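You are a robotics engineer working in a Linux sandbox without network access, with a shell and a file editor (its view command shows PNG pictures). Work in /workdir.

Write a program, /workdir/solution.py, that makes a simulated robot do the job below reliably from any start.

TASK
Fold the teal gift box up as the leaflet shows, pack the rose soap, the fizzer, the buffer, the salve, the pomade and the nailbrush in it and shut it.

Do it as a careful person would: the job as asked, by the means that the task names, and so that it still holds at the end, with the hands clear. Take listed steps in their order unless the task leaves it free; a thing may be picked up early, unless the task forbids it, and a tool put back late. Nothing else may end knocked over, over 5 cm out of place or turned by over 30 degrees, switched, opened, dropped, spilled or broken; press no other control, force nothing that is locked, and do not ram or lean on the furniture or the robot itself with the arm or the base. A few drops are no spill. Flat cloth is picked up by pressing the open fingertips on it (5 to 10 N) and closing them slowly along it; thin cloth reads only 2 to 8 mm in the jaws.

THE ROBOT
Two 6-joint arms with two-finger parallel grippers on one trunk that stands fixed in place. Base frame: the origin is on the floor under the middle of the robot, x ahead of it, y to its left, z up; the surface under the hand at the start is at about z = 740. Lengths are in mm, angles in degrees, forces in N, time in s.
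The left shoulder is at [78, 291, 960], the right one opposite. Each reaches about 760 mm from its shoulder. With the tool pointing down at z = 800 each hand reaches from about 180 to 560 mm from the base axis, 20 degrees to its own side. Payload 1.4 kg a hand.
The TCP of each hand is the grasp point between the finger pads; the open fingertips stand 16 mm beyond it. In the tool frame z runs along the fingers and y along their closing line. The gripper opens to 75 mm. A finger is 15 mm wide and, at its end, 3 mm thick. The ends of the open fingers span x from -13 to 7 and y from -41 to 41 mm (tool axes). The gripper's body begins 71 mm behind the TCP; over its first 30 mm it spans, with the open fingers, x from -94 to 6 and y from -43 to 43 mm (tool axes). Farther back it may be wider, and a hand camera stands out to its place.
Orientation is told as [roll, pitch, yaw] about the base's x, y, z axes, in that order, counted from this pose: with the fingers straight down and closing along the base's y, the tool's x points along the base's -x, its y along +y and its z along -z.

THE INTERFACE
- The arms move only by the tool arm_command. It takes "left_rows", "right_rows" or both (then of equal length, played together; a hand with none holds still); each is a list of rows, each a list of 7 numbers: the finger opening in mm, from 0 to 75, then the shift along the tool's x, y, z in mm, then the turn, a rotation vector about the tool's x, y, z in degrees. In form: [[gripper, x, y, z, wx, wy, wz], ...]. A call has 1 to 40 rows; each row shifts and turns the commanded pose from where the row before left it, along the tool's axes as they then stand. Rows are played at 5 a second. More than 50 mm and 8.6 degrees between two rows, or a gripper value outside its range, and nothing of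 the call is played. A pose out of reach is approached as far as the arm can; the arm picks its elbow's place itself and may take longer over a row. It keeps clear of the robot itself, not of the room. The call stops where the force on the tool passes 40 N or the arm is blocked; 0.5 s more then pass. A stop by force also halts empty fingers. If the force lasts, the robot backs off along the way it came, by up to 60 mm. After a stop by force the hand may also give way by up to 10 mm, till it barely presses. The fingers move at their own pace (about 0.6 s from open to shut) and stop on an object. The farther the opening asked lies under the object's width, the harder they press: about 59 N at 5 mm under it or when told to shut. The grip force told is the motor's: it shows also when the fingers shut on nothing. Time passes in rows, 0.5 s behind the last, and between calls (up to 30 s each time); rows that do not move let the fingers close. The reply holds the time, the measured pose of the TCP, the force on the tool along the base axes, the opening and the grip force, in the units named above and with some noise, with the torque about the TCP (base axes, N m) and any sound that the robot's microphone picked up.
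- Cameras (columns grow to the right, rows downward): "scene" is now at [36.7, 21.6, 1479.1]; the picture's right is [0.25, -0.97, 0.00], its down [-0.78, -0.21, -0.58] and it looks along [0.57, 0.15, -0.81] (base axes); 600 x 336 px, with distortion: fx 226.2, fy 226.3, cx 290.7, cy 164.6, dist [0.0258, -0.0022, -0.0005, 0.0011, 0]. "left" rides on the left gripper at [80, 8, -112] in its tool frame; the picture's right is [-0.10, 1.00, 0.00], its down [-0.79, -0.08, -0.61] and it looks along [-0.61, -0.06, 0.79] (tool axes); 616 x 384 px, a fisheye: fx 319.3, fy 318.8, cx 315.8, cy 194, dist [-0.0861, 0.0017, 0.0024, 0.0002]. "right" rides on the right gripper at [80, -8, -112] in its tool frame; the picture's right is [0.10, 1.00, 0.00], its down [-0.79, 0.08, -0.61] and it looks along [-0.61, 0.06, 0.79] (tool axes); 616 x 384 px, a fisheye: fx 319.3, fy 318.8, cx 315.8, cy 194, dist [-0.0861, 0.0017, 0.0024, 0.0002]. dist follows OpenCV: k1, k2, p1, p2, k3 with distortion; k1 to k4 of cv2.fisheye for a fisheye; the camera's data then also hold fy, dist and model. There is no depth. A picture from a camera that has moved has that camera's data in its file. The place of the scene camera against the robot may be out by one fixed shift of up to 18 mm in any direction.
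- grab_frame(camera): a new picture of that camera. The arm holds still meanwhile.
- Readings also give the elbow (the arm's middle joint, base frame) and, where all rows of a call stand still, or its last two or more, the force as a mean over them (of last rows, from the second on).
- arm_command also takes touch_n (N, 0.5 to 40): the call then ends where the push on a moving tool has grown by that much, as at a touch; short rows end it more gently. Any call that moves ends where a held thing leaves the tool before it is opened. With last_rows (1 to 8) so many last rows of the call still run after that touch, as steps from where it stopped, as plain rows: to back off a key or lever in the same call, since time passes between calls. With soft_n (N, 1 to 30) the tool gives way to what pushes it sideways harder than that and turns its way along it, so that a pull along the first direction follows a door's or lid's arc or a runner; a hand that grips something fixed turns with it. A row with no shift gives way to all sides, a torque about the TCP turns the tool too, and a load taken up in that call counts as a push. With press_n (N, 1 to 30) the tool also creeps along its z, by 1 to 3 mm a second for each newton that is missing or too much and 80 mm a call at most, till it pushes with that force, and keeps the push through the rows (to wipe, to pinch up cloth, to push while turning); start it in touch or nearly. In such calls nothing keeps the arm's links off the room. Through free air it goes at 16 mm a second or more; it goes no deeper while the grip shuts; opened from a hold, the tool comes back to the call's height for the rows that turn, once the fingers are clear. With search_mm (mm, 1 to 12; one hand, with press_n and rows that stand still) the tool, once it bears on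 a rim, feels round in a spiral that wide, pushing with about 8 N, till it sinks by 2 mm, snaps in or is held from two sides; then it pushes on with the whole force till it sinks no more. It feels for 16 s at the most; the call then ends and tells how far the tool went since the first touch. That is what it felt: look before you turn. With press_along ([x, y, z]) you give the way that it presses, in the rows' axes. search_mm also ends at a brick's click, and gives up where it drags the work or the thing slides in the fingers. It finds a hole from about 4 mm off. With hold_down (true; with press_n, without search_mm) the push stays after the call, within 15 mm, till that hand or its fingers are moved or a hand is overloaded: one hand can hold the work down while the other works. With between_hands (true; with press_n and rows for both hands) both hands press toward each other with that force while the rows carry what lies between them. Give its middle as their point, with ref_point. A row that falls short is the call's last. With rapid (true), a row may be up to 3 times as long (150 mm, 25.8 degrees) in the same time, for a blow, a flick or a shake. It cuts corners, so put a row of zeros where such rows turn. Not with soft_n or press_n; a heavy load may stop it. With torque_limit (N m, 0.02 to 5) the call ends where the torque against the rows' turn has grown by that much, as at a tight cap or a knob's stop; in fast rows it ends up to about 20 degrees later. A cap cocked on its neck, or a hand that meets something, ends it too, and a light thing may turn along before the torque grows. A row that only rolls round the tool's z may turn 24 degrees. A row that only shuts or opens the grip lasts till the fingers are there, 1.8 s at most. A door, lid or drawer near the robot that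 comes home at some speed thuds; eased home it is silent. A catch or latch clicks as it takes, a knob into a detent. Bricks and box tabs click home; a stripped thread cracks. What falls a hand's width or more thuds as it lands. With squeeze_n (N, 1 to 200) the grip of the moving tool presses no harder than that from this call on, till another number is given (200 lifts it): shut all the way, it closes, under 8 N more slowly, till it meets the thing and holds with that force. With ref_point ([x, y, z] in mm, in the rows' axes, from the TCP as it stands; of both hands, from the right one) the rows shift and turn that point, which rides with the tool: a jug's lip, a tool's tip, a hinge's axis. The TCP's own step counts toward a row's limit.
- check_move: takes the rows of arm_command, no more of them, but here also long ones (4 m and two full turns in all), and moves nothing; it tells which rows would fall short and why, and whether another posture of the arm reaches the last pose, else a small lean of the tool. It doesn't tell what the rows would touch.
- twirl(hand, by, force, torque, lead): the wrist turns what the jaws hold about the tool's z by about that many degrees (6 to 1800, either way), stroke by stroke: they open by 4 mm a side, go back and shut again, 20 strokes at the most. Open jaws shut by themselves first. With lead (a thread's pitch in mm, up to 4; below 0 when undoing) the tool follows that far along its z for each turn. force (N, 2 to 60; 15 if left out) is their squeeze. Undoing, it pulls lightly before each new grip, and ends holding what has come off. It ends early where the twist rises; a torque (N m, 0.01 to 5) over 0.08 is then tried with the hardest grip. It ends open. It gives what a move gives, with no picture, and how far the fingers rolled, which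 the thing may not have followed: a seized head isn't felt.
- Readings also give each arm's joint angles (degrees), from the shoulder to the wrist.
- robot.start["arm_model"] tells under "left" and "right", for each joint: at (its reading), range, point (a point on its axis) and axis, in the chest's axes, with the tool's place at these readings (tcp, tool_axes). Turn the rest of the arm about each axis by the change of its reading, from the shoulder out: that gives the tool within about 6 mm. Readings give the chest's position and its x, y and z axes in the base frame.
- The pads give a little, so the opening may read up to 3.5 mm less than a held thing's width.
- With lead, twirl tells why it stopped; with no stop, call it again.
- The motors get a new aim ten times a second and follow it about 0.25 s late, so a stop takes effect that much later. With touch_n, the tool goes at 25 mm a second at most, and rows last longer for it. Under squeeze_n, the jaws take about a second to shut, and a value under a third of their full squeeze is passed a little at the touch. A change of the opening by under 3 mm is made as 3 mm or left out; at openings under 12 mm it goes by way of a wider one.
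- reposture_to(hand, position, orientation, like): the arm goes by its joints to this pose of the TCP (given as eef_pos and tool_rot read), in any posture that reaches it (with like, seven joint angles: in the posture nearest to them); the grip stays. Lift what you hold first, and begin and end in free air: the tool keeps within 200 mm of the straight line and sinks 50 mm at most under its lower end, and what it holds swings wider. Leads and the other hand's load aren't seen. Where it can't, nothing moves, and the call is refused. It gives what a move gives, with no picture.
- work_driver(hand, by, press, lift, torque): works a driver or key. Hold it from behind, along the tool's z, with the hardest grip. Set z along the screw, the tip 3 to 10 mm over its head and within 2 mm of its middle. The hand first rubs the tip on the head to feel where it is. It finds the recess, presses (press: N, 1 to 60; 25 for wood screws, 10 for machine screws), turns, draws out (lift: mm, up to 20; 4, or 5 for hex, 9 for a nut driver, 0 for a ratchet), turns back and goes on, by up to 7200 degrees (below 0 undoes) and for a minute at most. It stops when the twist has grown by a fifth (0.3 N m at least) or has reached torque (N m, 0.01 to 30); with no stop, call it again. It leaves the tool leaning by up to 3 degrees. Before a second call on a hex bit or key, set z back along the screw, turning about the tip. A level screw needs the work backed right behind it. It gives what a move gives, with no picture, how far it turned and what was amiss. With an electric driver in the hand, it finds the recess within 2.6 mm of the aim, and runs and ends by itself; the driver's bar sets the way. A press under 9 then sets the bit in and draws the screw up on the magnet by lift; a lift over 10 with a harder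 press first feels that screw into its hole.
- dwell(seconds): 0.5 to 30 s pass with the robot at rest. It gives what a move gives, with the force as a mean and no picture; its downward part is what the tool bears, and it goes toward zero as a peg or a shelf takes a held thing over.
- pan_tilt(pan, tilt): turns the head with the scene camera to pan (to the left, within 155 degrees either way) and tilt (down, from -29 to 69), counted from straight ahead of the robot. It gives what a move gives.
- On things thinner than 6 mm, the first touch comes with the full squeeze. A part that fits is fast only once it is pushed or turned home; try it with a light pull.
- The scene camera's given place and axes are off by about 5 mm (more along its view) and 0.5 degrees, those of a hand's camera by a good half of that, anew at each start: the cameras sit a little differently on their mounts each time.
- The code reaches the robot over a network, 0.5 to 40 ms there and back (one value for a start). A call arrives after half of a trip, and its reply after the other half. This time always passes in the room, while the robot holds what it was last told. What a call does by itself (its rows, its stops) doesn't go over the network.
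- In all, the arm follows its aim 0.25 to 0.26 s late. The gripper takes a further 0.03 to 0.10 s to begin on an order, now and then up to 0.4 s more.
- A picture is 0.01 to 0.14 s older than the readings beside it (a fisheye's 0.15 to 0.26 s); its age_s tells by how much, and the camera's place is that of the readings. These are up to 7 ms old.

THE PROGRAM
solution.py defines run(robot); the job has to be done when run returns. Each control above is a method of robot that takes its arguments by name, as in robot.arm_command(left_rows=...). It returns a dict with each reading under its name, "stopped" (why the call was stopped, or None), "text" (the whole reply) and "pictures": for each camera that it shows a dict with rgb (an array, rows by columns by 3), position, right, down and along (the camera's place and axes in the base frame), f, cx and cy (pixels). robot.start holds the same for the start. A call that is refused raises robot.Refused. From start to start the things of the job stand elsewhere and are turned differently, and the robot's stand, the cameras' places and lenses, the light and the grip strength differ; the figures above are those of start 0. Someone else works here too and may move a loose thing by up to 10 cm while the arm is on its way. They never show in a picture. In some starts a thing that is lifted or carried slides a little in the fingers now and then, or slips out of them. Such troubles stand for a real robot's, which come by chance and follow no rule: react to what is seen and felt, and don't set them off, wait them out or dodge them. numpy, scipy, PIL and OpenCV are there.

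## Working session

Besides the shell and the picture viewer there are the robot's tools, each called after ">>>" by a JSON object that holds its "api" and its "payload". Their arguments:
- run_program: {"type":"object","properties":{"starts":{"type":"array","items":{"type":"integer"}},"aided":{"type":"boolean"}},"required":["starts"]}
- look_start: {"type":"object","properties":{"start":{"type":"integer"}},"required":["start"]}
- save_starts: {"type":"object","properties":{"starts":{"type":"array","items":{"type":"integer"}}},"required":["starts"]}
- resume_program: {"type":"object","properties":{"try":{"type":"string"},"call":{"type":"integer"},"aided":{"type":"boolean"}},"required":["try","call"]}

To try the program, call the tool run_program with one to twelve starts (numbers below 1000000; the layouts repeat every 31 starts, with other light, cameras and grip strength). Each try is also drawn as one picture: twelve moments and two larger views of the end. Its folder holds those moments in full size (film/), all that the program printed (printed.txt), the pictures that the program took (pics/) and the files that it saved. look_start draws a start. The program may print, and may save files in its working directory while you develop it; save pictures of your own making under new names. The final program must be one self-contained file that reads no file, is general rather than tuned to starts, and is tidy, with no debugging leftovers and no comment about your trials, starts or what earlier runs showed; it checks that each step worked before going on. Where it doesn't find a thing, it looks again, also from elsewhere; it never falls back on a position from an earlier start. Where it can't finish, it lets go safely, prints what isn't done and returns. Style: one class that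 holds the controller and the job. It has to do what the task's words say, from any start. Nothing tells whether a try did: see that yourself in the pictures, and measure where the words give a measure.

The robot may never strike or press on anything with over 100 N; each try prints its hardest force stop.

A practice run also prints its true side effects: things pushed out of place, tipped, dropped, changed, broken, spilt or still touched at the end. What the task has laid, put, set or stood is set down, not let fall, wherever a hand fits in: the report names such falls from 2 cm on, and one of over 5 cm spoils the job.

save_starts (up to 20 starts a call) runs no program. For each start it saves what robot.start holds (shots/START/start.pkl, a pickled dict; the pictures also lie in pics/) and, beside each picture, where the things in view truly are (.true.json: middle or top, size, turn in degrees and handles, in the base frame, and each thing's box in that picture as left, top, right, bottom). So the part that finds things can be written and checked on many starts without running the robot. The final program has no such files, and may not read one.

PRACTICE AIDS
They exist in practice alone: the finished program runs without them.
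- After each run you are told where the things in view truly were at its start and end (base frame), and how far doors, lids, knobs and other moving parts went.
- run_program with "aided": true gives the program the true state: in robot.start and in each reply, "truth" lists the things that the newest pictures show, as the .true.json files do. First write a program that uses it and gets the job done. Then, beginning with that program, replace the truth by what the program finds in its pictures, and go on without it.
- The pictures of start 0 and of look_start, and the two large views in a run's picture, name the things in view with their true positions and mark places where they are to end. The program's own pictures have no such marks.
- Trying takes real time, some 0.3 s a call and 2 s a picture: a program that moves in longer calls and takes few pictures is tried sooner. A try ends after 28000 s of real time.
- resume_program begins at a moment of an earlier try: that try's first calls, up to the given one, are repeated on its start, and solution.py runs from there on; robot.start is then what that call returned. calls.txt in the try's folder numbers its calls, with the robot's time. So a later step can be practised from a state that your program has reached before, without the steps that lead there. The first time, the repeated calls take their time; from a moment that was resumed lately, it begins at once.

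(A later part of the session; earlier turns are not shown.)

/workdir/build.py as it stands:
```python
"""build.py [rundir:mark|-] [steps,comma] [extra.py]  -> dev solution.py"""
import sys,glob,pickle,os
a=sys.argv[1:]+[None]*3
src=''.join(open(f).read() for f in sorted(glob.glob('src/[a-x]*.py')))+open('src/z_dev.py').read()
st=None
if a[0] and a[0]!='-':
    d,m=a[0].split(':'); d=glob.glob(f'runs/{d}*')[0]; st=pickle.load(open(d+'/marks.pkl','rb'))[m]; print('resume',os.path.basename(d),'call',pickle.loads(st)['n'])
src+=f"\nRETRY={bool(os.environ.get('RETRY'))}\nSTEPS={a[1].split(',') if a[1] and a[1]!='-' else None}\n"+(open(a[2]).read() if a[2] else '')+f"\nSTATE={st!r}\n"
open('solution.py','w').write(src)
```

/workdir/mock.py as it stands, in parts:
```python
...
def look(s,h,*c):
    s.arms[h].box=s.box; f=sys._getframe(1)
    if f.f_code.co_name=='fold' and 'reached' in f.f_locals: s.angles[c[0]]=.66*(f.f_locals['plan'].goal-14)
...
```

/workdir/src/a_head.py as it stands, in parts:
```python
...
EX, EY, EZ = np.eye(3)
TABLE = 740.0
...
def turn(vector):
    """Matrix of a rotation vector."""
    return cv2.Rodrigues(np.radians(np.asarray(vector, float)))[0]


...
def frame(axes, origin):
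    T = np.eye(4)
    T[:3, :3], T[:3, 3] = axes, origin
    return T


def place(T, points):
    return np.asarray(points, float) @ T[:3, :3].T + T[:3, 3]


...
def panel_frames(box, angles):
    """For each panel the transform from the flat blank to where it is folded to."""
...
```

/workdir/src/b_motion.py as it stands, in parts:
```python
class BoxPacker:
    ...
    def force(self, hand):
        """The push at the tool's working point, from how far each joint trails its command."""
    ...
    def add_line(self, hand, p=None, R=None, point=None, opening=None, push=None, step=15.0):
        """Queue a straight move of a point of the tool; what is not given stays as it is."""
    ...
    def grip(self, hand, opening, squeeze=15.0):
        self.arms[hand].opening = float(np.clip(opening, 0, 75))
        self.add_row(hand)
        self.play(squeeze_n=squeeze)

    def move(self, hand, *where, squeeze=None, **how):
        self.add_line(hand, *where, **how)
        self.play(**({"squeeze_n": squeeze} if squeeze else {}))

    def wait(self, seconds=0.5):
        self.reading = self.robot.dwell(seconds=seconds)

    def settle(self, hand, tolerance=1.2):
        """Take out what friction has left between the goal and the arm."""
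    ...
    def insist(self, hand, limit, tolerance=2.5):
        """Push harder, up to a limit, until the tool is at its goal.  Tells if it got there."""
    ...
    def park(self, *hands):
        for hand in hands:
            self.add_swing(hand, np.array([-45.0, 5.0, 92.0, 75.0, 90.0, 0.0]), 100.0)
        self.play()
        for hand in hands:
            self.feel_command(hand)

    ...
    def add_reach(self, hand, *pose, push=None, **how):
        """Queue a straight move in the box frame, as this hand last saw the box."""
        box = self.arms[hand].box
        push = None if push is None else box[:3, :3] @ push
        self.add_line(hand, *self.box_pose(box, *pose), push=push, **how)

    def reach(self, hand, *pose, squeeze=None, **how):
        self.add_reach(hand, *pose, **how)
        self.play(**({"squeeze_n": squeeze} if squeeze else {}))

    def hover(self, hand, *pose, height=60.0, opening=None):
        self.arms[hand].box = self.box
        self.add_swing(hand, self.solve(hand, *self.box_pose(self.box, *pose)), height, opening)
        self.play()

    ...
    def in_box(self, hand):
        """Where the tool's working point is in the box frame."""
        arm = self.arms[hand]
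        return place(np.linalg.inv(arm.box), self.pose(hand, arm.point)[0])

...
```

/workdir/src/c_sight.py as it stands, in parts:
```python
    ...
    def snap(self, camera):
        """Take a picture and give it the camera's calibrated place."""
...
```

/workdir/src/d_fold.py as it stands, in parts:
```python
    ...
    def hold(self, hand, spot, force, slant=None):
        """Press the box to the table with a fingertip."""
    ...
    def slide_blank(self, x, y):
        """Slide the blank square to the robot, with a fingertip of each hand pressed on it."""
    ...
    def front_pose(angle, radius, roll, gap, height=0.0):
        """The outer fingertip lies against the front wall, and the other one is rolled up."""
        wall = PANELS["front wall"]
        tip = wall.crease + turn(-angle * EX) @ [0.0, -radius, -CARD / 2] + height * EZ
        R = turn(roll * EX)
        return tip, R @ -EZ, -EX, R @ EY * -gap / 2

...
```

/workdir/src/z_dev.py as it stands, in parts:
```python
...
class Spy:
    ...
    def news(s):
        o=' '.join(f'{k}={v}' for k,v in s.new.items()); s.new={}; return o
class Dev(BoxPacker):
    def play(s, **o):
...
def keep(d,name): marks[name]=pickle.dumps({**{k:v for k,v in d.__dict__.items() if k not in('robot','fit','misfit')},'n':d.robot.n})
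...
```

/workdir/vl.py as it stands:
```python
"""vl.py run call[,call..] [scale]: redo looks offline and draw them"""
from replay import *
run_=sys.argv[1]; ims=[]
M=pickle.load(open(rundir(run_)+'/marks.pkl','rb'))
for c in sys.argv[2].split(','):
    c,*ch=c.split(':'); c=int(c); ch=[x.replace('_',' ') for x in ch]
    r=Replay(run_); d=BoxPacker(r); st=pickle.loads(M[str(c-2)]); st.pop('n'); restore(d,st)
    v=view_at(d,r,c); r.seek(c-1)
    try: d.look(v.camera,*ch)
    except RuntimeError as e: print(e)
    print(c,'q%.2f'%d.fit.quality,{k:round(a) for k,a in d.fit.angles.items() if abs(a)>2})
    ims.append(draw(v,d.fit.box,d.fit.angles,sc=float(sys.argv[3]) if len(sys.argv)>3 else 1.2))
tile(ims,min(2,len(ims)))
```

>>> {"api": "resume_program", "payload": {"try": "058_start31", "call": 638, "aided": true}}

```text
start 31: the program ran to its end; ended at 1719 s after 227 calls; force stops 0; side effects: none; picture: runs/059_start31/film.png
truly, at the start (base frame, mm): teal gift box middle [359.0, 27.0, 741.0], turned -3.0 degrees; rose soap middle [613.0, -288.0, 750.0], turned -164.0 degrees; teal gift box inside top [359.0, 28.0, 743.0], turned -3.0 degrees; fizzer middle [375.0, -283.0, 750.0], turned 110.0 degrees; buffer middle [538.0, 491.0, 750.0], turned -153.0 degrees; salve middle [450.0, -396.0, 749.0], turned -7.0 degrees; pomade middle [365.0, 473.0, 749.0], turned -169.0 degrees; nailbrush middle [549.0, 362.0, 750.0], turned -120.0 degrees; teal gift box lid flap middle [375.0, 330.0, 741.0], turned to 0.0 degrees (shut 90.0, open 0.0); teal gift box left lid wing middle [260.0, 243.0, 741.0], turned to 0.0 degrees (shut 90.0, open 0.0); teal gift box lid middle [370.0, 234.0, 741.0], turned to 0.0 degrees (shut 90.0, open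 0.0); teal gift box inner wall middle [351.0, -135.0, 741.0], turned to -0.0 degrees (shut 90.0, open 0.0); teal gift box wall top middle [352.0, -107.0, 741.0], turned to -0.0 degrees (shut 90.0, open 0.0); teal gift box left back ear middle [244.0, 139.0, 741.0], turned to 0.0 degrees (shut 90.0, open 0.0); teal gift box right lid wing middle [481.0, 231.0, 741.0], turned to 0.0 degrees (shut 90.0, open 0.0); teal gift box front wall middle [354.0, -79.0, 741.0], turned to -0.0 degrees (shut 90.0, open 0.0)
truly, at the end (base frame, mm): teal gift box middle [430.0, -125.0, 742.0], turned 2.0 degrees; rose soap middle [613.0, -288.0, 750.0], turned -164.0 degrees; teal gift box inside top [430.0, -124.0, 743.0], turned 2.0 degrees; fizzer middle [378.0, -337.0, 750.0], turned 90.0 degrees; buffer middle [538.0, 491.0, 750.0], turned -153.0 degrees; salve middle [450.0, -396.0, 749.0], turned -7.0 degrees; pomade middle [365.0, 473.0, 749.0], turned -169.0 degrees; nailbrush middle [549.0, 362.0, 750.0], turned -120.0 degrees; teal gift box wall top middle [433.0, -204.0, 791.0], turned to 88.3 degrees (shut 90.0, open 0.0); teal gift box front wall middle [433.0, -207.0, 766.0], turned to 89.4 degrees (shut 90.0, open 0.0); teal gift box inner wall middle [433.0, -200.0, 767.0], turned to 90.8 degrees (shut 90.0, open 0.0)
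truly, parts that move: teal gift box lid flap turns from 90 (shut) to 0 (open) degrees: 0 at the start, 0 to 159 on the way, 91.7 at the end; teal gift box left lid wing turns from 90 (shut) to 0 (open) degrees: 0 at the start, 0 to 162.3 on the way, 94 at the end; teal gift box lid turns from 90 (shut) to 0 (open) degrees: 0 at the start, 0 to 1.4 on the way, 0 at the end; teal gift box inner wall turns from 90 (shut) to 0 (open) degrees: -0 at the start, -0 to 120.6 on the way, 90.8 at the end; teal gift box wall top turns from 90 (shut) to 0 (open) degrees: -0 at the start, -0 to 89.8 on the way, 88.3 at the end; teal gift box left back ear turns from 90 (shut) to 0 (open) degrees: 0 at the start, 0 to 74.8 on the way, 74.6 at the end; teal gift box right lid wing turns from 90 (shut) to 0 (open) degrees: 0 at the start, 0 to 164.6 on the way, 93.1 at the end; teal gift box front wall turns from 90 (shut) to 0 (open) degrees: -0 at the start, -0 to 90.5 on the way, 89.4 at the end
== exp from call 638 t=1290
== fold_wings from call 643 t=1311
 found 647 [366.2 -12.1 740. ] yaw-7.5 box=366,-5,y-7,t0 inner wall=91 front wall=89 rim=88 near front ear=90 near wall=89 far wall=89 near back ear=75 far back ear=76
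 look 651 r q0.68 
 look 654 l q0.85 
 found 664 [ 402.5 -115.3  740. ] yaw-1.9 box=403,-108,y-2,t0
 look 668 r q0.95 
 look 671 l q0.88 
 found 681 [ 399.1 -100.5  740. ] yaw-0.2 box=399,-95,y0,t0
 look 684 l q1.00 far wing~-1(0) 
 look 698 l q1.00 far wing~28(26) far wing=26
 look 710 l q1.00 far wing~46(45) box=401,-94,y-1,t0 far wing=45
 look 726 l q1.00 far wing~72(71) box=403,-95,y-1,t0 far wing=71
 look 741 l q1.00 far wing~93(93) box=405,-95,y-1,t0 far wing=93
 look 744 l q0.99 near wing~-1(0) 
 look 756 l q1.00 near wing~22(20) near wing=20
 look 768 l q1.00 near wing~39(39) near wing=39 box=403,-97,y-2,t0
 look 782 l q0.98 near wing~67(67) near wing=67
L look 799 l q0.96 near wing~93(94) near wing=94 box=405,-99,y-3,t0
 look 802 l q0.90 flap~-2(0) 
 look 814 l q0.89 flap~28(27) box=406,-95,y-3,t0 flap=27
L look 829 l q0.87 flap~64(63) flap=63 box=425,-98,y2,t0
 look 843 l q0.79 flap~92(92) flap=92 box=431,-100,y3,t0
LLLLL look 864 l q0.87 flap~91(92) flap=92 box=430,-125,y2,t0
== end 865
last {'box': array([ 430., -125.,    2.,    0.]), 'inner wall': 91, 'front wall': 89, 'rim': 88, 'near front ear': 90, 'near wall': 89, 'far wall': 89, 'near back ear': 75, 'far back ear': 76, 'far wing': 93, 'near wing': 94, 'flap': 92}
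```

```bash
cd /workdir && cat > e2.py <<'E'
def lid_frames(d,back,lid): return panel_frames(np.eye(4),{**d.angles,'back wall':back,'lid':lid})
def flap_pose(d,back,up=0.0):
    T=lid_frames(d,back,back/10)['flap']; along=T[:3,:3]@-EY
    return place(T,[0,302+up,1.5]),turn(-back/6*EX)@along,-EX
def lid_pose(d,back,lid,s,roll,off=0.0):
    T=lid_frames(d,back,lid)['lid']
    return place(T,[0,130.6+s,-2-off]),turn(roll*EX)@-EZ,-EX
def lift(d):
    h=d.front_hand; l=d.lid_hand
    d.slide_blank(380,-70)
    d.hold(h,(0,-15),18.0,(turn(12*EX)@-EZ,-EX))
    d.hover(l,*flap_pose(d,0,50),opening=40.0); d.look(l,'flap')
    d.reach(l,*flap_pose(d,0),step=8.0); d.settle(l); d.grip(l,0.0,12.0)
    for b in range(5,56,5): d.add_reach(l,*flap_pose(d,b))
    d.play()
    for b in range(50,19,-5): d.add_reach(l,*flap_pose(d,b))
    d.play(); d.grip(l,30.0)
    d.reach(l,*flap_pose(d,20,60))
    d.angles['back wall']=20
    d.hover(l,np.array([0,310,130.]),turn(-50*EX)@-EZ,-EX,opening=0.0,height=110)
    d.look(l,'back wall','lid')
def rise(d):
    h=d.front_hand; l=d.lid_hand
    b,a=d.angles['back wall'],d.angles['lid']
    d.reach(l,*lid_pose(d,b,a,175,-60,18),step=10.0)
    d.reach(l,*lid_pose(d,b,a,128,-60,18),step=6.0)
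    for back,lid,s,roll,f in ((25,5,125,-60,1),(35,15,125,-60,1),(50,25,120,-60,1),(58,28,80,-60,1.5),(66,26,45,-55,2),(78,24,30,-50,2.5),(90,22,30,-45,3)):
        d.reach(l,*lid_pose(d,back,lid,s,roll),push=turn((back+lid)*EX)@EZ*f,step=6.0)
    d.insist(l,8.0)
    d.snap('scene')
    d.reach(l,*lid_pose(d,60,10,60,-60),push=0*EZ,step=6.0)
    d.reach(l,*lid_pose(d,45,5,110,-60,25),step=6.0)
    d.lift(h); d.park(h)
    d.snap('scene')
E
python3 build.py 059:end lift,rise e2.py && python3 mock.py
```

```text
resume 059_start31 call 865
FAILED 865 TypeError("BoxPacker.lift() missing 1 required positional argument: 'hand'") []
calls 0 time 1719 warnings 0
```

```bash
cd /workdir && sed -i 's/^def lift(d)/def liftl(d)/' e2.py && python3 build.py 059:end liftl,rise e2.py && python3 mock.py
```

```text
resume 059_start31 call 865
FAILED 884 RuntimeError('the left hand cannot reach') [('liftl', 1225), ('add_reach', 651), ('add_line', 532)]
call 9 {'left box': (-1, 24, 'flap')} ['slide_blank:911', 'liftl:1221']
call 10 {'left box': (-1, 24, 'flap')} ['slide_blank:914', 'liftl:1221']
call 12 {'left box': (-1, 24, 'flap')} ['lift:675', 'slide_blank:916', 'liftl:1221']
call 18 {'left box': (0, 17, 'flap')} ['grip:576', 'liftl:1224']
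call 19 {'left q': array([ 31.,  48.,  65.,  88., 116.,  37.])} ['add_line:531', 'add_reach:651', 'liftl:1225']
calls 19 time 1772 warnings 5
```

```bash
cd /workdir && sed -i 's/turn(-back\/6\*EX)@along,-EX/turn(-back\/6*EX)@along+0.45*EX,-EX/' e2.py && python3 build.py 059:end liftl,rise e2.py && python3 mock.py
```

```text
resume 059_start31 call 865
FAILED 884 RuntimeError('the left hand cannot reach') [('liftl', 1225), ('add_reach', 651), ('add_line', 532)]
call 9 {'left box': (-1, 24, 'flap')} ['slide_blank:911', 'liftl:1221']
call 10 {'left box': (-1, 24, 'flap')} ['slide_blank:914', 'liftl:1221']
call 12 {'left box': (-1, 24, 'flap')} ['lift:675', 'slide_blank:916', 'liftl:1221']
call 18 {'left box': (-1, 17, 'flap')} ['grip:576', 'liftl:1224']
call 19 {'left box': (4, 16, 'flap'), 'left q': array([ 46.,  44.,  69.,  88., 138.,  44.]), 'hands': 12} ['add_line:531', 'add_reach:651', 'liftl:1225']
calls 19 time 1774 warnings 5
```

```bash
cd /workdir && cat > e2.py <<'E'
def lid_frames(d,back,lid): return panel_frames(np.eye(4),{**d.angles,'back wall':back,'lid':lid})
def lid_pose(d,back,lid,s,roll,off=0.0):
    T=lid_frames(d,back,lid)['lid']
    return place(T,[0,130.6+s,-2-off]),turn(roll*EX)@-EZ,-EX
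def tray_pose(tilt,z=18):
    R=turn(tilt*EX); return R@[0,5,z]+[0,-83,0],R@-EZ,-EX
def rise(d):
    h=d.front_hand; l=d.lid_hand
    d.hover(h,*tray_pose(0,85),opening=45.0); d.look(h)
    d.reach(h,*tray_pose(0),step=8.0); d.settle(h); d.grip(h,0.0,25.0)
    goal=frame(np.eye(3),[390,-80,TABLE]); d.arms[h].box=goal@np.linalg.inv(d.box)@d.arms[h].box; d.box=goal
    d.reach(h,*tray_pose(0),step=6.0); d.look(h)
    d.hover(l,*lid_pose(d,0,0,195,-60,-75),opening=0.0); d.look(l)
    d.reach(h,*tray_pose(22),step=5.0)
    d.reach(l,*lid_pose(d,0,0,180,-60,-35),step=10.0)
    d.reach(l,*lid_pose(d,0,0,110,-60,-35),step=10.0)
    d.snap(l)
    d.add_reach(l,*lid_pose(d,25,0,120,-60),step=6.0)
    d.reach(h,*tray_pose(0),step=5.0)
    d.move(h,push=-10*EZ)
    for back,lid,s,roll,f in ((35,15,120,-60,1),(50,25,115,-60,1),(58,28,80,-60,1.5),(66,26,45,-55,2),(78,24,30,-50,2.5),(90,22,30,-45,3)):
        d.reach(l,*lid_pose(d,back,lid,s,roll),push=turn((back+lid)*EX)@EZ*f,step=6.0)
    d.insist(l,8.0)
    d.snap('scene')
    d.reach(l,*lid_pose(d,60,10,50,-60),push=0*EZ,step=6.0)
    d.reach(l,*lid_pose(d,45,5,120,-60,25),step=6.0)
    d.move(h,push=0*EZ); d.grip(h,40.0)
    d.lift(h,90); d.angles['back wall']=45; d.look(h,'back wall','lid')
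    d.snap('scene')
E
python3 build.py 059:end rise e2.py && python3 mock.py
```

```text
resume 059_start31 call 865
call 3 {'right box': (-2, 31, 'front wall')} ['grip:576', 'rise:1221']
call 4 {'right box': (-3, 24, 'rim')} ['rise:1223']
call 6 {'right box': (-2, 28, 'rim')} ['rise:1225']
call 8 {'left box': (-3, 26, 'flap')} ['rise:1227']
call 9 {'left box': (2, 30, 'flap'), 'right box': (-2, 29, 'rim')} ['rise:1230']
call 10 {'right box': (-3, 25, 'rim')} ['rise:1231']
call 19 {'right box': (-3, 27, 'front wall')} ['rise:1238']
calls 21 time 1756 warnings 7
```

>>> {"api": "resume_program", "payload": {"try": "059_start31", "call": 865, "aided": true}}

```text
start 31: the program ran to its end; ended at 1784 s after 44 calls; force stops 0; side effects: none; picture: runs/060_start31/film.png
truly, at the start (base frame, mm): teal gift box middle [359.0, 27.0, 741.0], turned -3.0 degrees; rose soap middle [613.0, -288.0, 750.0], turned -164.0 degrees; teal gift box inside top [359.0, 28.0, 743.0], turned -3.0 degrees; fizzer middle [375.0, -283.0, 750.0], turned 110.0 degrees; buffer middle [538.0, 491.0, 750.0], turned -153.0 degrees; salve middle [450.0, -396.0, 749.0], turned -7.0 degrees; pomade middle [365.0, 473.0, 749.0], turned -169.0 degrees; nailbrush middle [549.0, 362.0, 750.0], turned -120.0 degrees; teal gift box lid flap middle [375.0, 330.0, 741.0], turned to 0.0 degrees (shut 90.0, open 0.0); teal gift box left lid wing middle [260.0, 243.0, 741.0], turned to 0.0 degrees (shut 90.0, open 0.0); teal gift box lid middle [370.0, 234.0, 741.0], turned to 0.0 degrees (shut 90.0, open 0.0); teal gift box inner wall middle [351.0, -135.0, 741.0], turned to -0.0 degrees (shut 90.0, open 0.0); teal gift box wall top middle [352.0, -107.0, 741.0],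 turned to -0.0 degrees (shut 90.0, open 0.0); teal gift box left back ear middle [244.0, 139.0, 741.0], turned to 0.0 degrees (shut 90.0, open 0.0); teal gift box right lid wing middle [481.0, 231.0, 741.0], turned to 0.0 degrees (shut 90.0, open 0.0); teal gift box front wall middle [354.0, -79.0, 741.0], turned to -0.0 degrees (shut 90.0, open 0.0)
truly, at the end (base frame, mm): teal gift box middle [386.0, -82.0, 741.0], turned 0.0 degrees; rose soap middle [613.0, -288.0, 750.0], turned -164.0 degrees; teal gift box inside top [386.0, -80.0, 743.0], turned 0.0 degrees; fizzer middle [378.0, -337.0, 750.0], turned 90.0 degrees; buffer middle [538.0, 491.0, 750.0], turned -153.0 degrees; salve middle [450.0, -396.0, 749.0], turned -7.0 degrees; pomade middle [365.0, 473.0, 749.0], turned -169.0 degrees; nailbrush middle [549.0, 362.0, 750.0], turned -120.0 degrees; teal gift box wall top middle [386.0, -160.0, 791.0], turned to 84.2 degrees (shut 90.0, open 0.0); teal gift box lid flap middle [386.0, 88.0, 902.0], turned to 91.6 degrees (shut 90.0, open 0.0); teal gift box inner wall middle [386.0, -157.0, 767.0], turned to 94.9 degrees (shut 90.0, open 0.0); teal gift box front wall middle [386.0, -164.0, 766.0], turned to 89.4 degrees (shut 90.0, open 0.0); teal gift box lid middle [386.0, 77.0, 824.0], turned to 52.9 degrees (shut 90.0, open 0.0); teal gift box left front ear middle [318.0, -160.0, 766.0], turned to 89.6 degrees (shut 90.0, open 0.0); teal gift box right lid wing middle [477.0, 61.0, 834.0], turned to 93.1 degrees (shut 90.0, open 0.0); teal gift box left lid wing middle [295.0, 61.0, 834.0], turned to 94.1 degrees (shut 90.0, open 0.0)
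truly, parts that move: teal gift box lid flap turns from 90 (shut) to 0 (open) degrees: 0 at the start, 0 to 159 on the way, 91.6 at the end; teal gift box left lid wing turns from 90 (shut) to 0 (open) degrees: 0 at the start, 0 to 162.3 on the way, 94.1 at the end; teal gift box lid turns from 90 (shut) to 0 (open) degrees: 0 at the start, -0.4 to 100.1 on the way, 52.9 at the end; teal gift box inner wall turns from 90 (shut) to 0 (open) degrees: -0 at the start, -0 to 94.9 on the way, 94.9 at the end; teal gift box wall top turns from 90 (shut) to 0 (open) degrees: -0 at the start, -0 to 89.8 on the way, 84.2 at the end; teal gift box left back ear turns from 90 (shut) to 0 (open) degrees: 0 at the start, 0 to 74.8 on the way, 74.5 at the end; teal gift box right lid wing turns from 90 (shut) to 0 (open) degrees: 0 at the start, 0 to 107.7 on the way, 93.1 at the end; teal gift box front wall turns from 90 (shut) to 0 (open) degrees: -0 at the start, -0 to 90.5 on the way, 89.4 at the end
== rise from call 865 t=1719
 . 866 rise r at -0 -79 84 e -0 -1 -1 F 0 0 0 g45/45 f0 box=430,-125,y2,t0 rim=88 inner wall=91 front wall=89 near front ear=90 far wall=89 near wall=89 far back ear=76 near back ear=75
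 look 870 r q0.70 
 . 871 rise r at -2 -77 18 e -1 1 -0 F -0 0 -3 g45/45 f0 
 . 872 rise r at -2 -78 16 e -2 -0 -2 F 0 0 1 g45/45 f0 
 . 873 rise r at -2 -79 17 e -2 -1 -1 F 0 -0 3 g45/45 f0 
 . 874 rise r at -1 -78 18 e -0 -0 0 F 0 -0 3 g45/45 f0 
 . 875 grip r at -0 -78 19 e -0 -0 1 F 0 0 2 g9/0 f24 inner wall=92
 . 876 rise r at 0 -81 19 e 0 -3 1 F -0 1 -1 g9/0 f25 box=387,-78,y0,t0
 look 878 r q0.76 
 . 879 rise l at 3 306 105 e 3 -0 -0 F 0 -0 -0 g1/0 f0 flap=92
 look 881 l q0.82 far wing=93
 . 882 rise r at -1 -87 17 e -1 -2 -2 F 1 -0 3 g9/0 f24 box=383,-84,y0,t21
 . 883 rise l at -3 308 33 e -3 -2 0 F 0 -1 -0 g1/0 f0 
 . 884 rise l at -1 240 34 e -1 -0 1 F 1 -1 -0 g1/0 f0 
 . 887 rise r at 1 -75 20 e 1 3 2 F -0 -1 -2 g9/0 f24 box=387,-72,y0,t4 lid=14 near wing=94
 . 888 rise r at 1 -75 17 e 1 3 -1 F -0 -1 -11 g9/0 f25 
 . 889 rise l at -2 202 115 e -1 0 -4 F -0 -1 1 g0/0 f0 lid=37
 . 890 rise l at -2 146 148 e -2 -0 -1 F 0 -2 -0 g0/0 f0 lid=69
 . 891 rise l at -4 116 122 e -4 -1 -1 F 0 -3 -1 g0/0 f0 box=387,-72,y0,t2 inner wall=94 rim=86 lid=88 back wall=12
 . 892 rise l at 4 108 94 e 4 5 3 F 0 -7 -3 g0/0 f0 box=387,-77,y0,t1 lid=91 back wall=16
 . 893 rise l at 4 99 82 e 4 10 3 F -0 -9 -5 g0/0 f0 box=387,-85,y0,t0 back wall=20
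 . 894 rise l at 5 75 82 e 5 1 2 F -1 -4 -3 g0/0 f0 lid=94 back wall=36 far wing=108 near wing=108
 . 895 insist l at 5 74 81 e 5 0 2 F -2 -5 -3 g0/0 f0 
 . 896 insist l at 5 73 81 e 5 -1 2 F -2 -4 -3 g0/0 f0 
 . 897 insist l at 1 70 81 e 2 -3 1 F -3 -3 -2 g0/0 f0 lid=97
 . 898 insist l at 0 72 79 e 1 -2 0 F -3 -2 -2 g0/0 f0 lid=99 back wall=34
 . 901 rise l at -1 128 87 e -1 1 -2 F 1 -0 1 g1/0 f0 back wall=20 lid=69 near wing=94 far wing=93
 . 902 rise l at 0 214 111 e 0 -1 1 F 0 2 2 g1/0 f0 lid=53
 . 903 rise r at 0 -84 17 e 1 -6 -1 F -0 1 -1 g9/0 f25 box=386,-82,y0,t0
 . 904 grip r at 0 -82 16 e 1 -4 -2 F -0 1 -0 g40/40 f0 rim=84
 . 905 rise r at -1 -82 89 e -0 -4 -1 F 0 0 4 g40/40 f0 
 look 907 r q0.67 back wall~17(20) lid~50(53) 
== end 909
last {'box': array([386., -82.,   0.,   0.]), 'rim': 84, 'inner wall': 94, 'front wall': 89, 'near front ear': 90, 'far wall': 89, 'near wall': 89, 'far back ear': 76, 'near back ear': 75, 'flap': 92, 'far wing': 93, 'lid': 53, 'near wing': 94, 'back wall': 20}
```

```bash
cd /workdir && python3 - <<'E'
s=open('e2.py').read()
s=s.replace('''    d.hover(l,*lid_pose(d,0,0,195''','''    d.move(h,push=-15*EZ)
    for name,w in (('far back ear',1),('near back ear',-1)):
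        sl=(np.array([0.25+0.25*w,-0.3,-1]),-EX)
        d.hover(l,np.array([48*w,118,80]),*sl,opening=0.0); d.look(l,name)
        d.reach(l,np.array([48*w,118,28]),*sl,step=8.0)
        d.add_reach(l,np.array([48*w,80,28]),*sl,step=5.0)
        d.reach(l,np.array([58*w,48,28]),*sl,step=5.0)
        d.reach(l,np.array([85*w,30,28]),*sl,step=4.0,push=3*w*EX)
        d.reach(l,np.array([55*w,50,28]),*sl,step=6.0,push=0*EX)
        d.lift(l,85); d.look(l,name)
    d.move(h,push=0*EZ); d.look(h)
    keep(d,'tucked')
    d.hover(l,*lid_pose(d,0,0,195''')
s=s.replace("((35,15,120,-60,1),(50,25,115,-60,1),(58,28,80,-60,1.5),(66,26,45,-55,2),(78,24,30,-50,2.5),(90,22,30,-45,3))","((35,15,120,-60,1),(45,22,100,-65,1),(55,22,50,-65,1.5),(66,15,10,-60,2),(78,8,-10,-55,3.5),(90,5,-10,-50,5))")
s=s.replace("lid_pose(d,60,10,50,-60)","lid_pose(d,55,5,20,-65)")
open('e2.py','w').write(s)
E
python3 build.py 059:end rise e2.py && N=30 python3 mock.py | grep -v "{'right box': ([-0-9, a-z']*)}"
```

```text
resume 059_start31 call 865
call 8 {'left box': (3, 22, 'far back ear')} ['rise:1230 far back ear']
call 9 {'left box': (3, 22, 'far wall')} ['rise:1231 far back ear']
call 14 {'left box': (0, 16, 'near back ear')} ['rise:1230 near back ear']
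call 15 {'left box': (3, 16, 'near wall')} ['rise:1231 near back ear']
call 22 {'left box': (-3, 26, 'flap')} ['rise:1239 near back ear']
call 23 {'left box': (2, 30, 'flap'), 'right box': (-2, 29, 'rim')} ['rise:1242 near back ear']
calls 35 time 1783 warnings 13
```

>>> {"api": "resume_program", "payload": {"try": "059_start31", "call": 865, "aided": true}}

```text
start 31: the program ran to its end; ended at 1824 s after 66 calls; force stops 0; side effects: none; picture: runs/061_start31/film.png
truly, at the start (base frame, mm): teal gift box middle [359.0, 27.0, 741.0], turned -3.0 degrees; rose soap middle [613.0, -288.0, 750.0], turned -164.0 degrees; teal gift box inside top [359.0, 28.0, 743.0], turned -3.0 degrees; fizzer middle [375.0, -283.0, 750.0], turned 110.0 degrees; buffer middle [538.0, 491.0, 750.0], turned -153.0 degrees; salve middle [450.0, -396.0, 749.0], turned -7.0 degrees; pomade middle [365.0, 473.0, 749.0], turned -169.0 degrees; nailbrush middle [549.0, 362.0, 750.0], turned -120.0 degrees; teal gift box lid flap middle [375.0, 330.0, 741.0], turned to 0.0 degrees (shut 90.0, open 0.0); teal gift box left lid wing middle [260.0, 243.0, 741.0], turned to 0.0 degrees (shut 90.0, open 0.0); teal gift box lid middle [370.0, 234.0, 741.0], turned to 0.0 degrees (shut 90.0, open 0.0); teal gift box inner wall middle [351.0, -135.0, 741.0], turned to -0.0 degrees (shut 90.0, open 0.0); teal gift box wall top middle [352.0, -107.0, 741.0], turned to -0.0 degrees (shut 90.0, open 0.0); teal gift box left back ear middle [244.0, 139.0, 741.0], turned to 0.0 degrees (shut 90.0, open 0.0); teal gift box right lid wing middle [481.0, 231.0, 741.0], turned to 0.0 degrees (shut 90.0, open 0.0); teal gift box front wall middle [354.0, -79.0, 741.0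], turned to -0.0 degrees (shut 90.0, open 0.0)
truly, at the end (base frame, mm): teal gift box middle [392.0, -77.0, 741.0], turned 0.0 degrees; rose soap middle [613.0, -288.0, 750.0], turned -164.0 degrees; teal gift box inside top [392.0, -76.0, 743.0], turned 0.0 degrees; fizzer middle [378.0, -337.0, 750.0], turned 90.0 degrees; buffer middle [538.0, 491.0, 750.0], turned -153.0 degrees; salve middle [450.0, -396.0, 749.0], turned -7.0 degrees; pomade middle [365.0, 473.0, 749.0], turned -169.0 degrees; nailbrush middle [549.0, 362.0, 750.0], turned -120.0 degrees; teal gift box lid flap middle [393.0, 141.0, 890.0], turned to 91.7 degrees (shut 90.0, open 0.0); teal gift box wall top middle [392.0, -156.0, 791.0], turned to 85.8 degrees (shut 90.0, open 0.0); teal gift box lid middle [393.0, 98.0, 825.0], turned to 0.2 degrees (shut 90.0, open 0.0); teal gift box inner wall middle [392.0, -152.0, 767.0], turned to 93.3 degrees (shut 90.0, open 0.0); teal gift box front wall middle [392.0, -159.0, 766.0], turned to 89.4 degrees (shut 90.0, open 0.0); teal gift box left front ear middle [324.0, -155.0, 766.0], turned to 89.6 degrees (shut 90.0, open 0.0); teal gift box left lid wing middle [302.0, 89.0, 841.0], turned to 94.0 degrees (shut 90.0, open 0.0); teal gift box right lid wing middle [484.0, 88.0, 841.0], turned to 93.1 degrees (shut 90.0, open 0.0)
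truly, parts that move: teal gift box lid flap turns from 90 (shut) to 0 (open) degrees: 0 at the start, 0 to 91.7 on the way, 91.7 at the end; teal gift box left lid wing turns from 90 (shut) to 0 (open) degrees: 0 at the start, 0 to 94 on the way, 94 at the end; teal gift box lid turns from 90 (shut) to 0 (open) degrees: 0 at the start, -0.4 to 12.9 on the way, 0.2 at the end; teal gift box inner wall turns from 90 (shut) to 0 (open) degrees: -0 at the start, -0 to 93.3 on the way, 93.3 at the end; teal gift box wall top turns from 90 (shut) to 0 (open) degrees: -0 at the start, -0 to 88.4 on the way, 85.8 at the end; teal gift box left back ear turns from 90 (shut) to 0 (open) degrees: 0 at the start, 0 to 172 on the way, 92.3 at the end; teal gift box right lid wing turns from 90 (shut) to 0 (open) degrees: 0 at the start, 0 to 93.1 on the way, 93.1 at the end; teal gift box front wall turns from 90 (shut) to 0 (open) degrees: -0 at the start, -0 to 90.5 on the way, 89.4 at the end
,-76,y-2,t0 far back ear=172
 . 884 rise l at 56 51 27 e 1 1 -1 F -0 -0 0 g1/0 f0 far back ear=127
 . 885 rise l at 56 52 83 e 2 2 -2 F -1 1 3 g1/0 f0 far back ear=92
 look 887 l q0.85 far back ear~91(92) 
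 . 888 rise l at -47 119 80 e 1 1 -0 F -0 0 1 g1/0 f0 near wing=94
 look 890 l q0.86 near back ear~74(75) 
 . 891 rise l at -49 119 28 e -0 1 0 F 0 -1 -1 g1/0 f0 
 . 892 rise l at -59 53 27 e -1 4 -1 F -1 -0 -1 g0/0 f0 near back ear=131
 . 893 rise l at -88 36 26 e -3 6 -2 F -3 -2 -2 g0/0 f0 box=391,-76,y0,t0 near back ear=172
 . 894 rise l at -57 51 26 e -2 1 -2 F 0 0 1 g0/0 f0 near back ear=129
 . 895 rise l at -56 51 83 e -1 1 -1 F 0 1 3 g1/0 f0 near back ear=92
 look 897 l q0.87 near back ear~92(92) 
 . 898 rise r at 0 -79 15 e 2 -2 -1 F -0 1 1 g9/0 f24 
 look 900 r q0.77 
 . 901 rise l at 2 326 72 e 2 0 -1 F 1 1 1 g1/0 f0 flap=92
 look 903 l q0.81 
 . 904 rise r at -1 -88 17 e -1 -3 -1 F 0 0 2 g9/0 f24 box=386,-84,y0,t21
 . 905 rise l at -2 309 32 e -2 -1 -1 F 0 -1 0 g1/0 f0 
 . 906 rise l at -2 241 31 e -2 0 -2 F 1 -1 0 g1/0 f0 
 . 909 rise r at 2 -76 20 e 2 2 2 F -0 -1 -2 g9/0 f25 box=390,-72,y0,t3 lid=11
 . 910 rise r at 2 -77 15 e 3 1 -3 F -0 -1 -10 g9/0 f25 
 . 911 rise l at -1 201 117 e -1 -0 -3 F 0 -2 1 g0/0 f0 lid=13
 . 912 rise l at -1 158 128 e -1 -0 1 F 1 -2 1 g0/0 f0 
 . 913 rise l at -3 124 89 e -3 0 -1 F 1 -3 -0 g0/0 f0 lid=8 back wall=60
 . 914 rise l at 1 107 58 e 1 0 2 F 1 -5 -2 g0/0 f0 box=392,-73,y0,t1 back wall=68 lid=3
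 . 915 rise l at 1 92 48 e 1 -3 8 F -1 -4 -3 g1/0 f0 box=392,-75,y0,t0 back wall=82 lid=0
 . 916 rise l at 1 83 49 e 1 -3 8 F -0 -6 -3 g0/0 f0 box=392,-77,y0,t0 back wall=91
 . 917 insist l at 1 83 49 e 2 -3 8 F -0 -6 -5 g1/0 f0 
 . 918 insist l at 1 83 49 e 1 -3 8 F -0 -6 -7 g1/0 f0 
 . 919 insist l at 2 83 49 e 2 -3 8 F 0 -6 -8 g1/0 f1 
 . 920 insist l at 1 83 49 e 2 -3 8 F -0 -5 -9 g1/0 f2 
 . 923 rise l at -1 123 53 e -1 1 -5 F 1 1 2 g0/0 f0 back wall=54
 . 924 rise l at -1 216 109 e -1 0 -1 F 1 1 -0 g1/0 f0 
 . 925 rise r at 2 -80 15 e 3 -2 -3 F -1 0 1 g9/0 f25 
 . 926 grip r at 1 -80 15 e 1 -2 -3 F -0 0 0 g40/40 f0 rim=86
 . 927 rise r at 1 -81 91 e 2 -3 1 F 0 0 2 g40/40 f0 
 look 929 r q0.62 back wall~45(54) lid~-4(0) 
== end 931
last {'box': array([392., -77.,   0.,   0.]), 'rim': 86, 'inner wall': 92, 'front wall': 89, 'far front ear': 90, 'far wall': 89, 'near wall': 89, 'far back ear': 92, 'near back ear': 92, 'near front ear': 90, 'far wing': 93, 'near wing': 94, 'flap': 92, 'lid': 0, 'back wall': 54}
```

```bash
cd /workdir && cp e2.py e3_rise.py
cat > e2.py <<'E'
def lid_frames(d,back,lid): return panel_frames(np.eye(4),{**d.angles,'back wall':back,'lid':lid})
def lid_pose(d,back,lid,s,roll,off=0.0):
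    T=lid_frames(d,back,lid)['lid']
    return place(T,[0,130.6+s,-2-off]),turn(roll*EX)@-EZ,-EX
def shut(d):
    h=d.front_hand; l=d.lid_hand; d.angles.update({'back wall':54,'lid':0})
    d.hover(h,*d.front_pose(50,60,40,28,50),opening=28.0); d.look(h)
    d.reach(h,*d.front_pose(60,40,55,28))
    d.reach(h,*d.front_pose(90,33,55,28),step=5.0)
    d.reach(l,*lid_pose(d,54,0,70,-65,10))
    for back,lid,s,roll,f in ((70,4,70,-60,1),(88,10,70,-55,2),(90,25,70,-50,2.5),(90,36,70,-45,3),(90,46,70,-40,3.3),(90,56,70,-35,3.6),(90,66,70,-30,4),(90,74,70,-25,4.5),(90,81,70,-20,6)):
        F=turn((back+lid)*EX)@EZ*f
        d.add_line(h,push=-F*EY,step=6.0)
        d.reach(l,*lid_pose(d,back,lid,s,roll),push=F,step=5.0)
        print('   lid',d.in_box(l),d.force(l))
    d.insist(l,14.0)
    d.snap(h)
    keep(d,'in')
    d.reach(h,*d.front_pose(50,55,55,28),push=0*EZ,step=5.0)
    for f in (8,12,16,20):
        d.reach(l,*lid_pose(d,90,90,70,-20),push=-f*EZ,step=3.0); d.wait()
    d.snap(h)
    d.lift(l,110); d.wait(3); print(d.robot.news()); d.snap(h); d.wait(20); print(d.robot.news())
E
python3 build.py 061:end shut e2.py && N=30 python3 mock.py
```

```text
resume 061_start31 call 931
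call 5 {'left box': (-10, 55, 'flap')} ['shut:1225']
call 6 {'left box': (-17, 60, 'flap')} ['shut:1225']
call 7 {'left box': (-23, 60, 'flap')} ['shut:1225']
call 8 {'left box': (-8, 60, 'flap')} ['shut:1225']
call 9 {'left box': (1, 50, 'far wing')} ['shut:1225']
calls 19 time 1844 warnings 5
```

>>> {"api": "resume_program", "payload": {"try": "061_start31", "call": 931, "aided": true}}

```text
start 31: the program ran to its end; ended at 1828 s after 3 calls; force stops 0; side effects: none; picture: runs/062_start31/film.png
truly, at the start (base frame, mm): teal gift box middle [359.0, 27.0, 741.0], turned -3.0 degrees; rose soap middle [613.0, -288.0, 750.0], turned -164.0 degrees; teal gift box inside top [359.0, 28.0, 743.0], turned -3.0 degrees; fizzer middle [375.0, -283.0, 750.0], turned 110.0 degrees; buffer middle [538.0, 491.0, 750.0], turned -153.0 degrees; salve middle [450.0, -396.0, 749.0], turned -7.0 degrees; pomade middle [365.0, 473.0, 749.0], turned -169.0 degrees; nailbrush middle [549.0, 362.0, 750.0], turned -120.0 degrees; teal gift box lid flap middle [375.0, 330.0, 741.0], turned to 0.0 degrees (shut 90.0, open 0.0); teal gift box left lid wing middle [260.0, 243.0, 741.0], turned to 0.0 degrees (shut 90.0, open 0.0); teal gift box lid middle [370.0, 234.0, 741.0], turned to 0.0 degrees (shut 90.0, open 0.0); teal gift box inner wall middle [351.0, -135.0, 741.0], turned to -0.0 degrees (shut 90.0, open 0.0); teal gift box wall top middle [352.0, -107.0, 741.0], turned to -0.0 degrees (shut 90.0, open 0.0); teal gift box left back ear middle [244.0, 139.0, 741.0], turned to 0.0 degrees (shut 90.0, open 0.0); teal gift box right lid wing middle [481.0, 231.0, 741.0], turned to 0.0 degrees (shut 90.0, open 0.0); teal gift box front wall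 middle [354.0, -79.0, 741.0], turned to -0.0 degrees (shut 90.0, open 0.0)
truly, at the end (base frame, mm): teal gift box middle [392.0, -77.0, 741.0], turned 0.0 degrees; rose soap middle [613.0, -288.0, 750.0], turned -164.0 degrees; teal gift box inside top [392.0, -76.0, 743.0], turned 0.0 degrees; fizzer middle [378.0, -337.0, 750.0], turned 90.0 degrees; buffer middle [538.0, 491.0, 750.0], turned -153.0 degrees; salve middle [450.0, -396.0, 749.0], turned -7.0 degrees; pomade middle [365.0, 473.0, 749.0], turned -169.0 degrees; nailbrush middle [549.0, 362.0, 750.0], turned -120.0 degrees; teal gift box lid flap middle [393.0, 141.0, 890.0], turned to 91.7 degrees (shut 90.0, open 0.0); teal gift box lid middle [393.0, 98.0, 825.0], turned to 0.2 degrees (shut 90.0, open 0.0); teal gift box wall top middle [392.0, -156.0, 791.0], turned to 85.8 degrees (shut 90.0, open 0.0); teal gift box front wall middle [392.0, -159.0, 766.0], turned to 89.4 degrees (shut 90.0, open 0.0); teal gift box inner wall middle [392.0, -152.0, 767.0], turned to 93.3 degrees (shut 90.0, open 0.0); teal gift box left lid wing middle [302.0, 89.0, 841.0], turned to 94.0 degrees (shut 90.0, open 0.0); teal gift box right lid wing middle [484.0, 88.0, 841.0], turned to 93.1 degrees (shut 90.0, open 0.0); teal gift box right front ear middle [459.0, -156.0, 766.0], turned to 89.6 degrees (shut 90.0, open 0.0)
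truly, parts that move: teal gift box lid flap turns from 90 (shut) to 0 (open) degrees: 0 at the start, 0 to 91.7 on the way, 91.7 at the end; teal gift box left lid wing turns from 90 (shut) to 0 (open) degrees: 0 at the start, 0 to 94 on the way, 94 at the end; teal gift box lid turns from 90 (shut) to 0 (open) degrees: 0 at the start, -0.4 to 12.9 on the way, 0.2 at the end; teal gift box inner wall turns from 90 (shut) to 0 (open) degrees: -0 at the start, -0 to 93.3 on the way, 93.3 at the end; teal gift box wall top turns from 90 (shut) to 0 (open) degrees: -0 at the start, -0 to 88.4 on the way, 85.8 at the end; teal gift box left back ear turns from 90 (shut) to 0 (open) degrees: 0 at the start, 0 to 172 on the way, 92.3 at the end; teal gift box right lid wing turns from 90 (shut) to 0 (open) degrees: 0 at the start, 0 to 93.1 on the way, 93.1 at the end; teal gift box front wall turns from 90 (shut) to 0 (open) degrees: -0 at the start, -0 to 90.5 on the way, 89.4 at the end
== shut from call 931 t=1824
 . 932 shut r at 1 -111 108 e 1 -0 2 F 1 -0 1 g28/28 f0 box=392,-77,y0,t0 flap=92 rim=86 front wall=89 inner wall=93 near wing=94 far wing=93 far front ear=90
 look 934 r q0.53 
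FAILED 934 RuntimeError('the box is not where it was') [('shut', 1218), ('look', 1181), ('look', 785)]
last {'box': array([392., -77.,   0.,   0.]), 'flap': 92, 'rim': 86, 'front wall': 89, 'inner wall': 93, 'near wing': 94, 'far wing': 93, 'far front ear': 90}
```

```bash
cd /workdir && python3 vl.py 062 934 1.4 && cp v/a.png v/b.png && python3 vl.py 061 929,900 1.4 && python3 -c "
import cv2,numpy as np
a=cv2.imread('v/a.png');b=cv2.imread('v/b.png');s=cv2.resize(cv2.imread('runs/061_start31/pics/931_scene.png'),b.shape[1::-1]);cv2.imwrite('v/a.png',np.vstack([np.hstack([b,s]),a]))"
```

```text
the box is not where it was
934 q0.53 {'front wall': 83, 'rim': 92, 'inner wall': 90, 'back wall': 46, 'flap': 94, 'near wall': 88, 'near front ear': 86, 'near back ear': 92, 'near wing': 96, 'far wall': 87, 'far front ear': 85, 'far back ear': 93, 'far wing': 102}
929 q0.61 {'front wall': 87, 'rim': 92, 'inner wall': 90, 'back wall': 42, 'flap': 92, 'near wall': 90, 'near front ear': 86, 'near back ear': 92, 'near wing': 95, 'far wall': 89, 'far front ear': 85, 'far back ear': 93, 'far wing': 94}
900 q0.77 {'front wall': 90, 'rim': 92, 'inner wall': 90, 'flap': 92, 'near wall': 89, 'near front ear': 86, 'near back ear': 93, 'near wing': 93, 'far wall': 89, 'far front ear': 83, 'far back ear': 93, 'far wing': 92}[ WARN:0@0.035] global loadsave.cpp:275 findDecoder imread_('runs/061_start31/pics/931_scene.png'): can't open/read file: check file path/integrity
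Traceback (most recent call last):
  File "<string>", line 3, in <module>
    a=cv2.imread('v/a.png');b=cv2.imread('v/b.png');s=cv2.resize(cv2.imread('runs/061_start31/pics/931_scene.png'),b.shape[1::-1]);cv2.imwrite('v/a.png',np.vstack([np.hstack([b,s]),a]))
                                                      ~~~~~~~~~~^^^^^^^^^^^^^^^^^^^^^^^^^^^^^^^^^^^^^^^^^^^^^^^^^^^^^^^^^^^^^^^^^^
cv2.error: OpenCV(4.12.0) /io/opencv/modules/imgproc/src/resize.cpp:4208: error: (-215:Assertion failed) !ssize.empty() in function 'resize'
```

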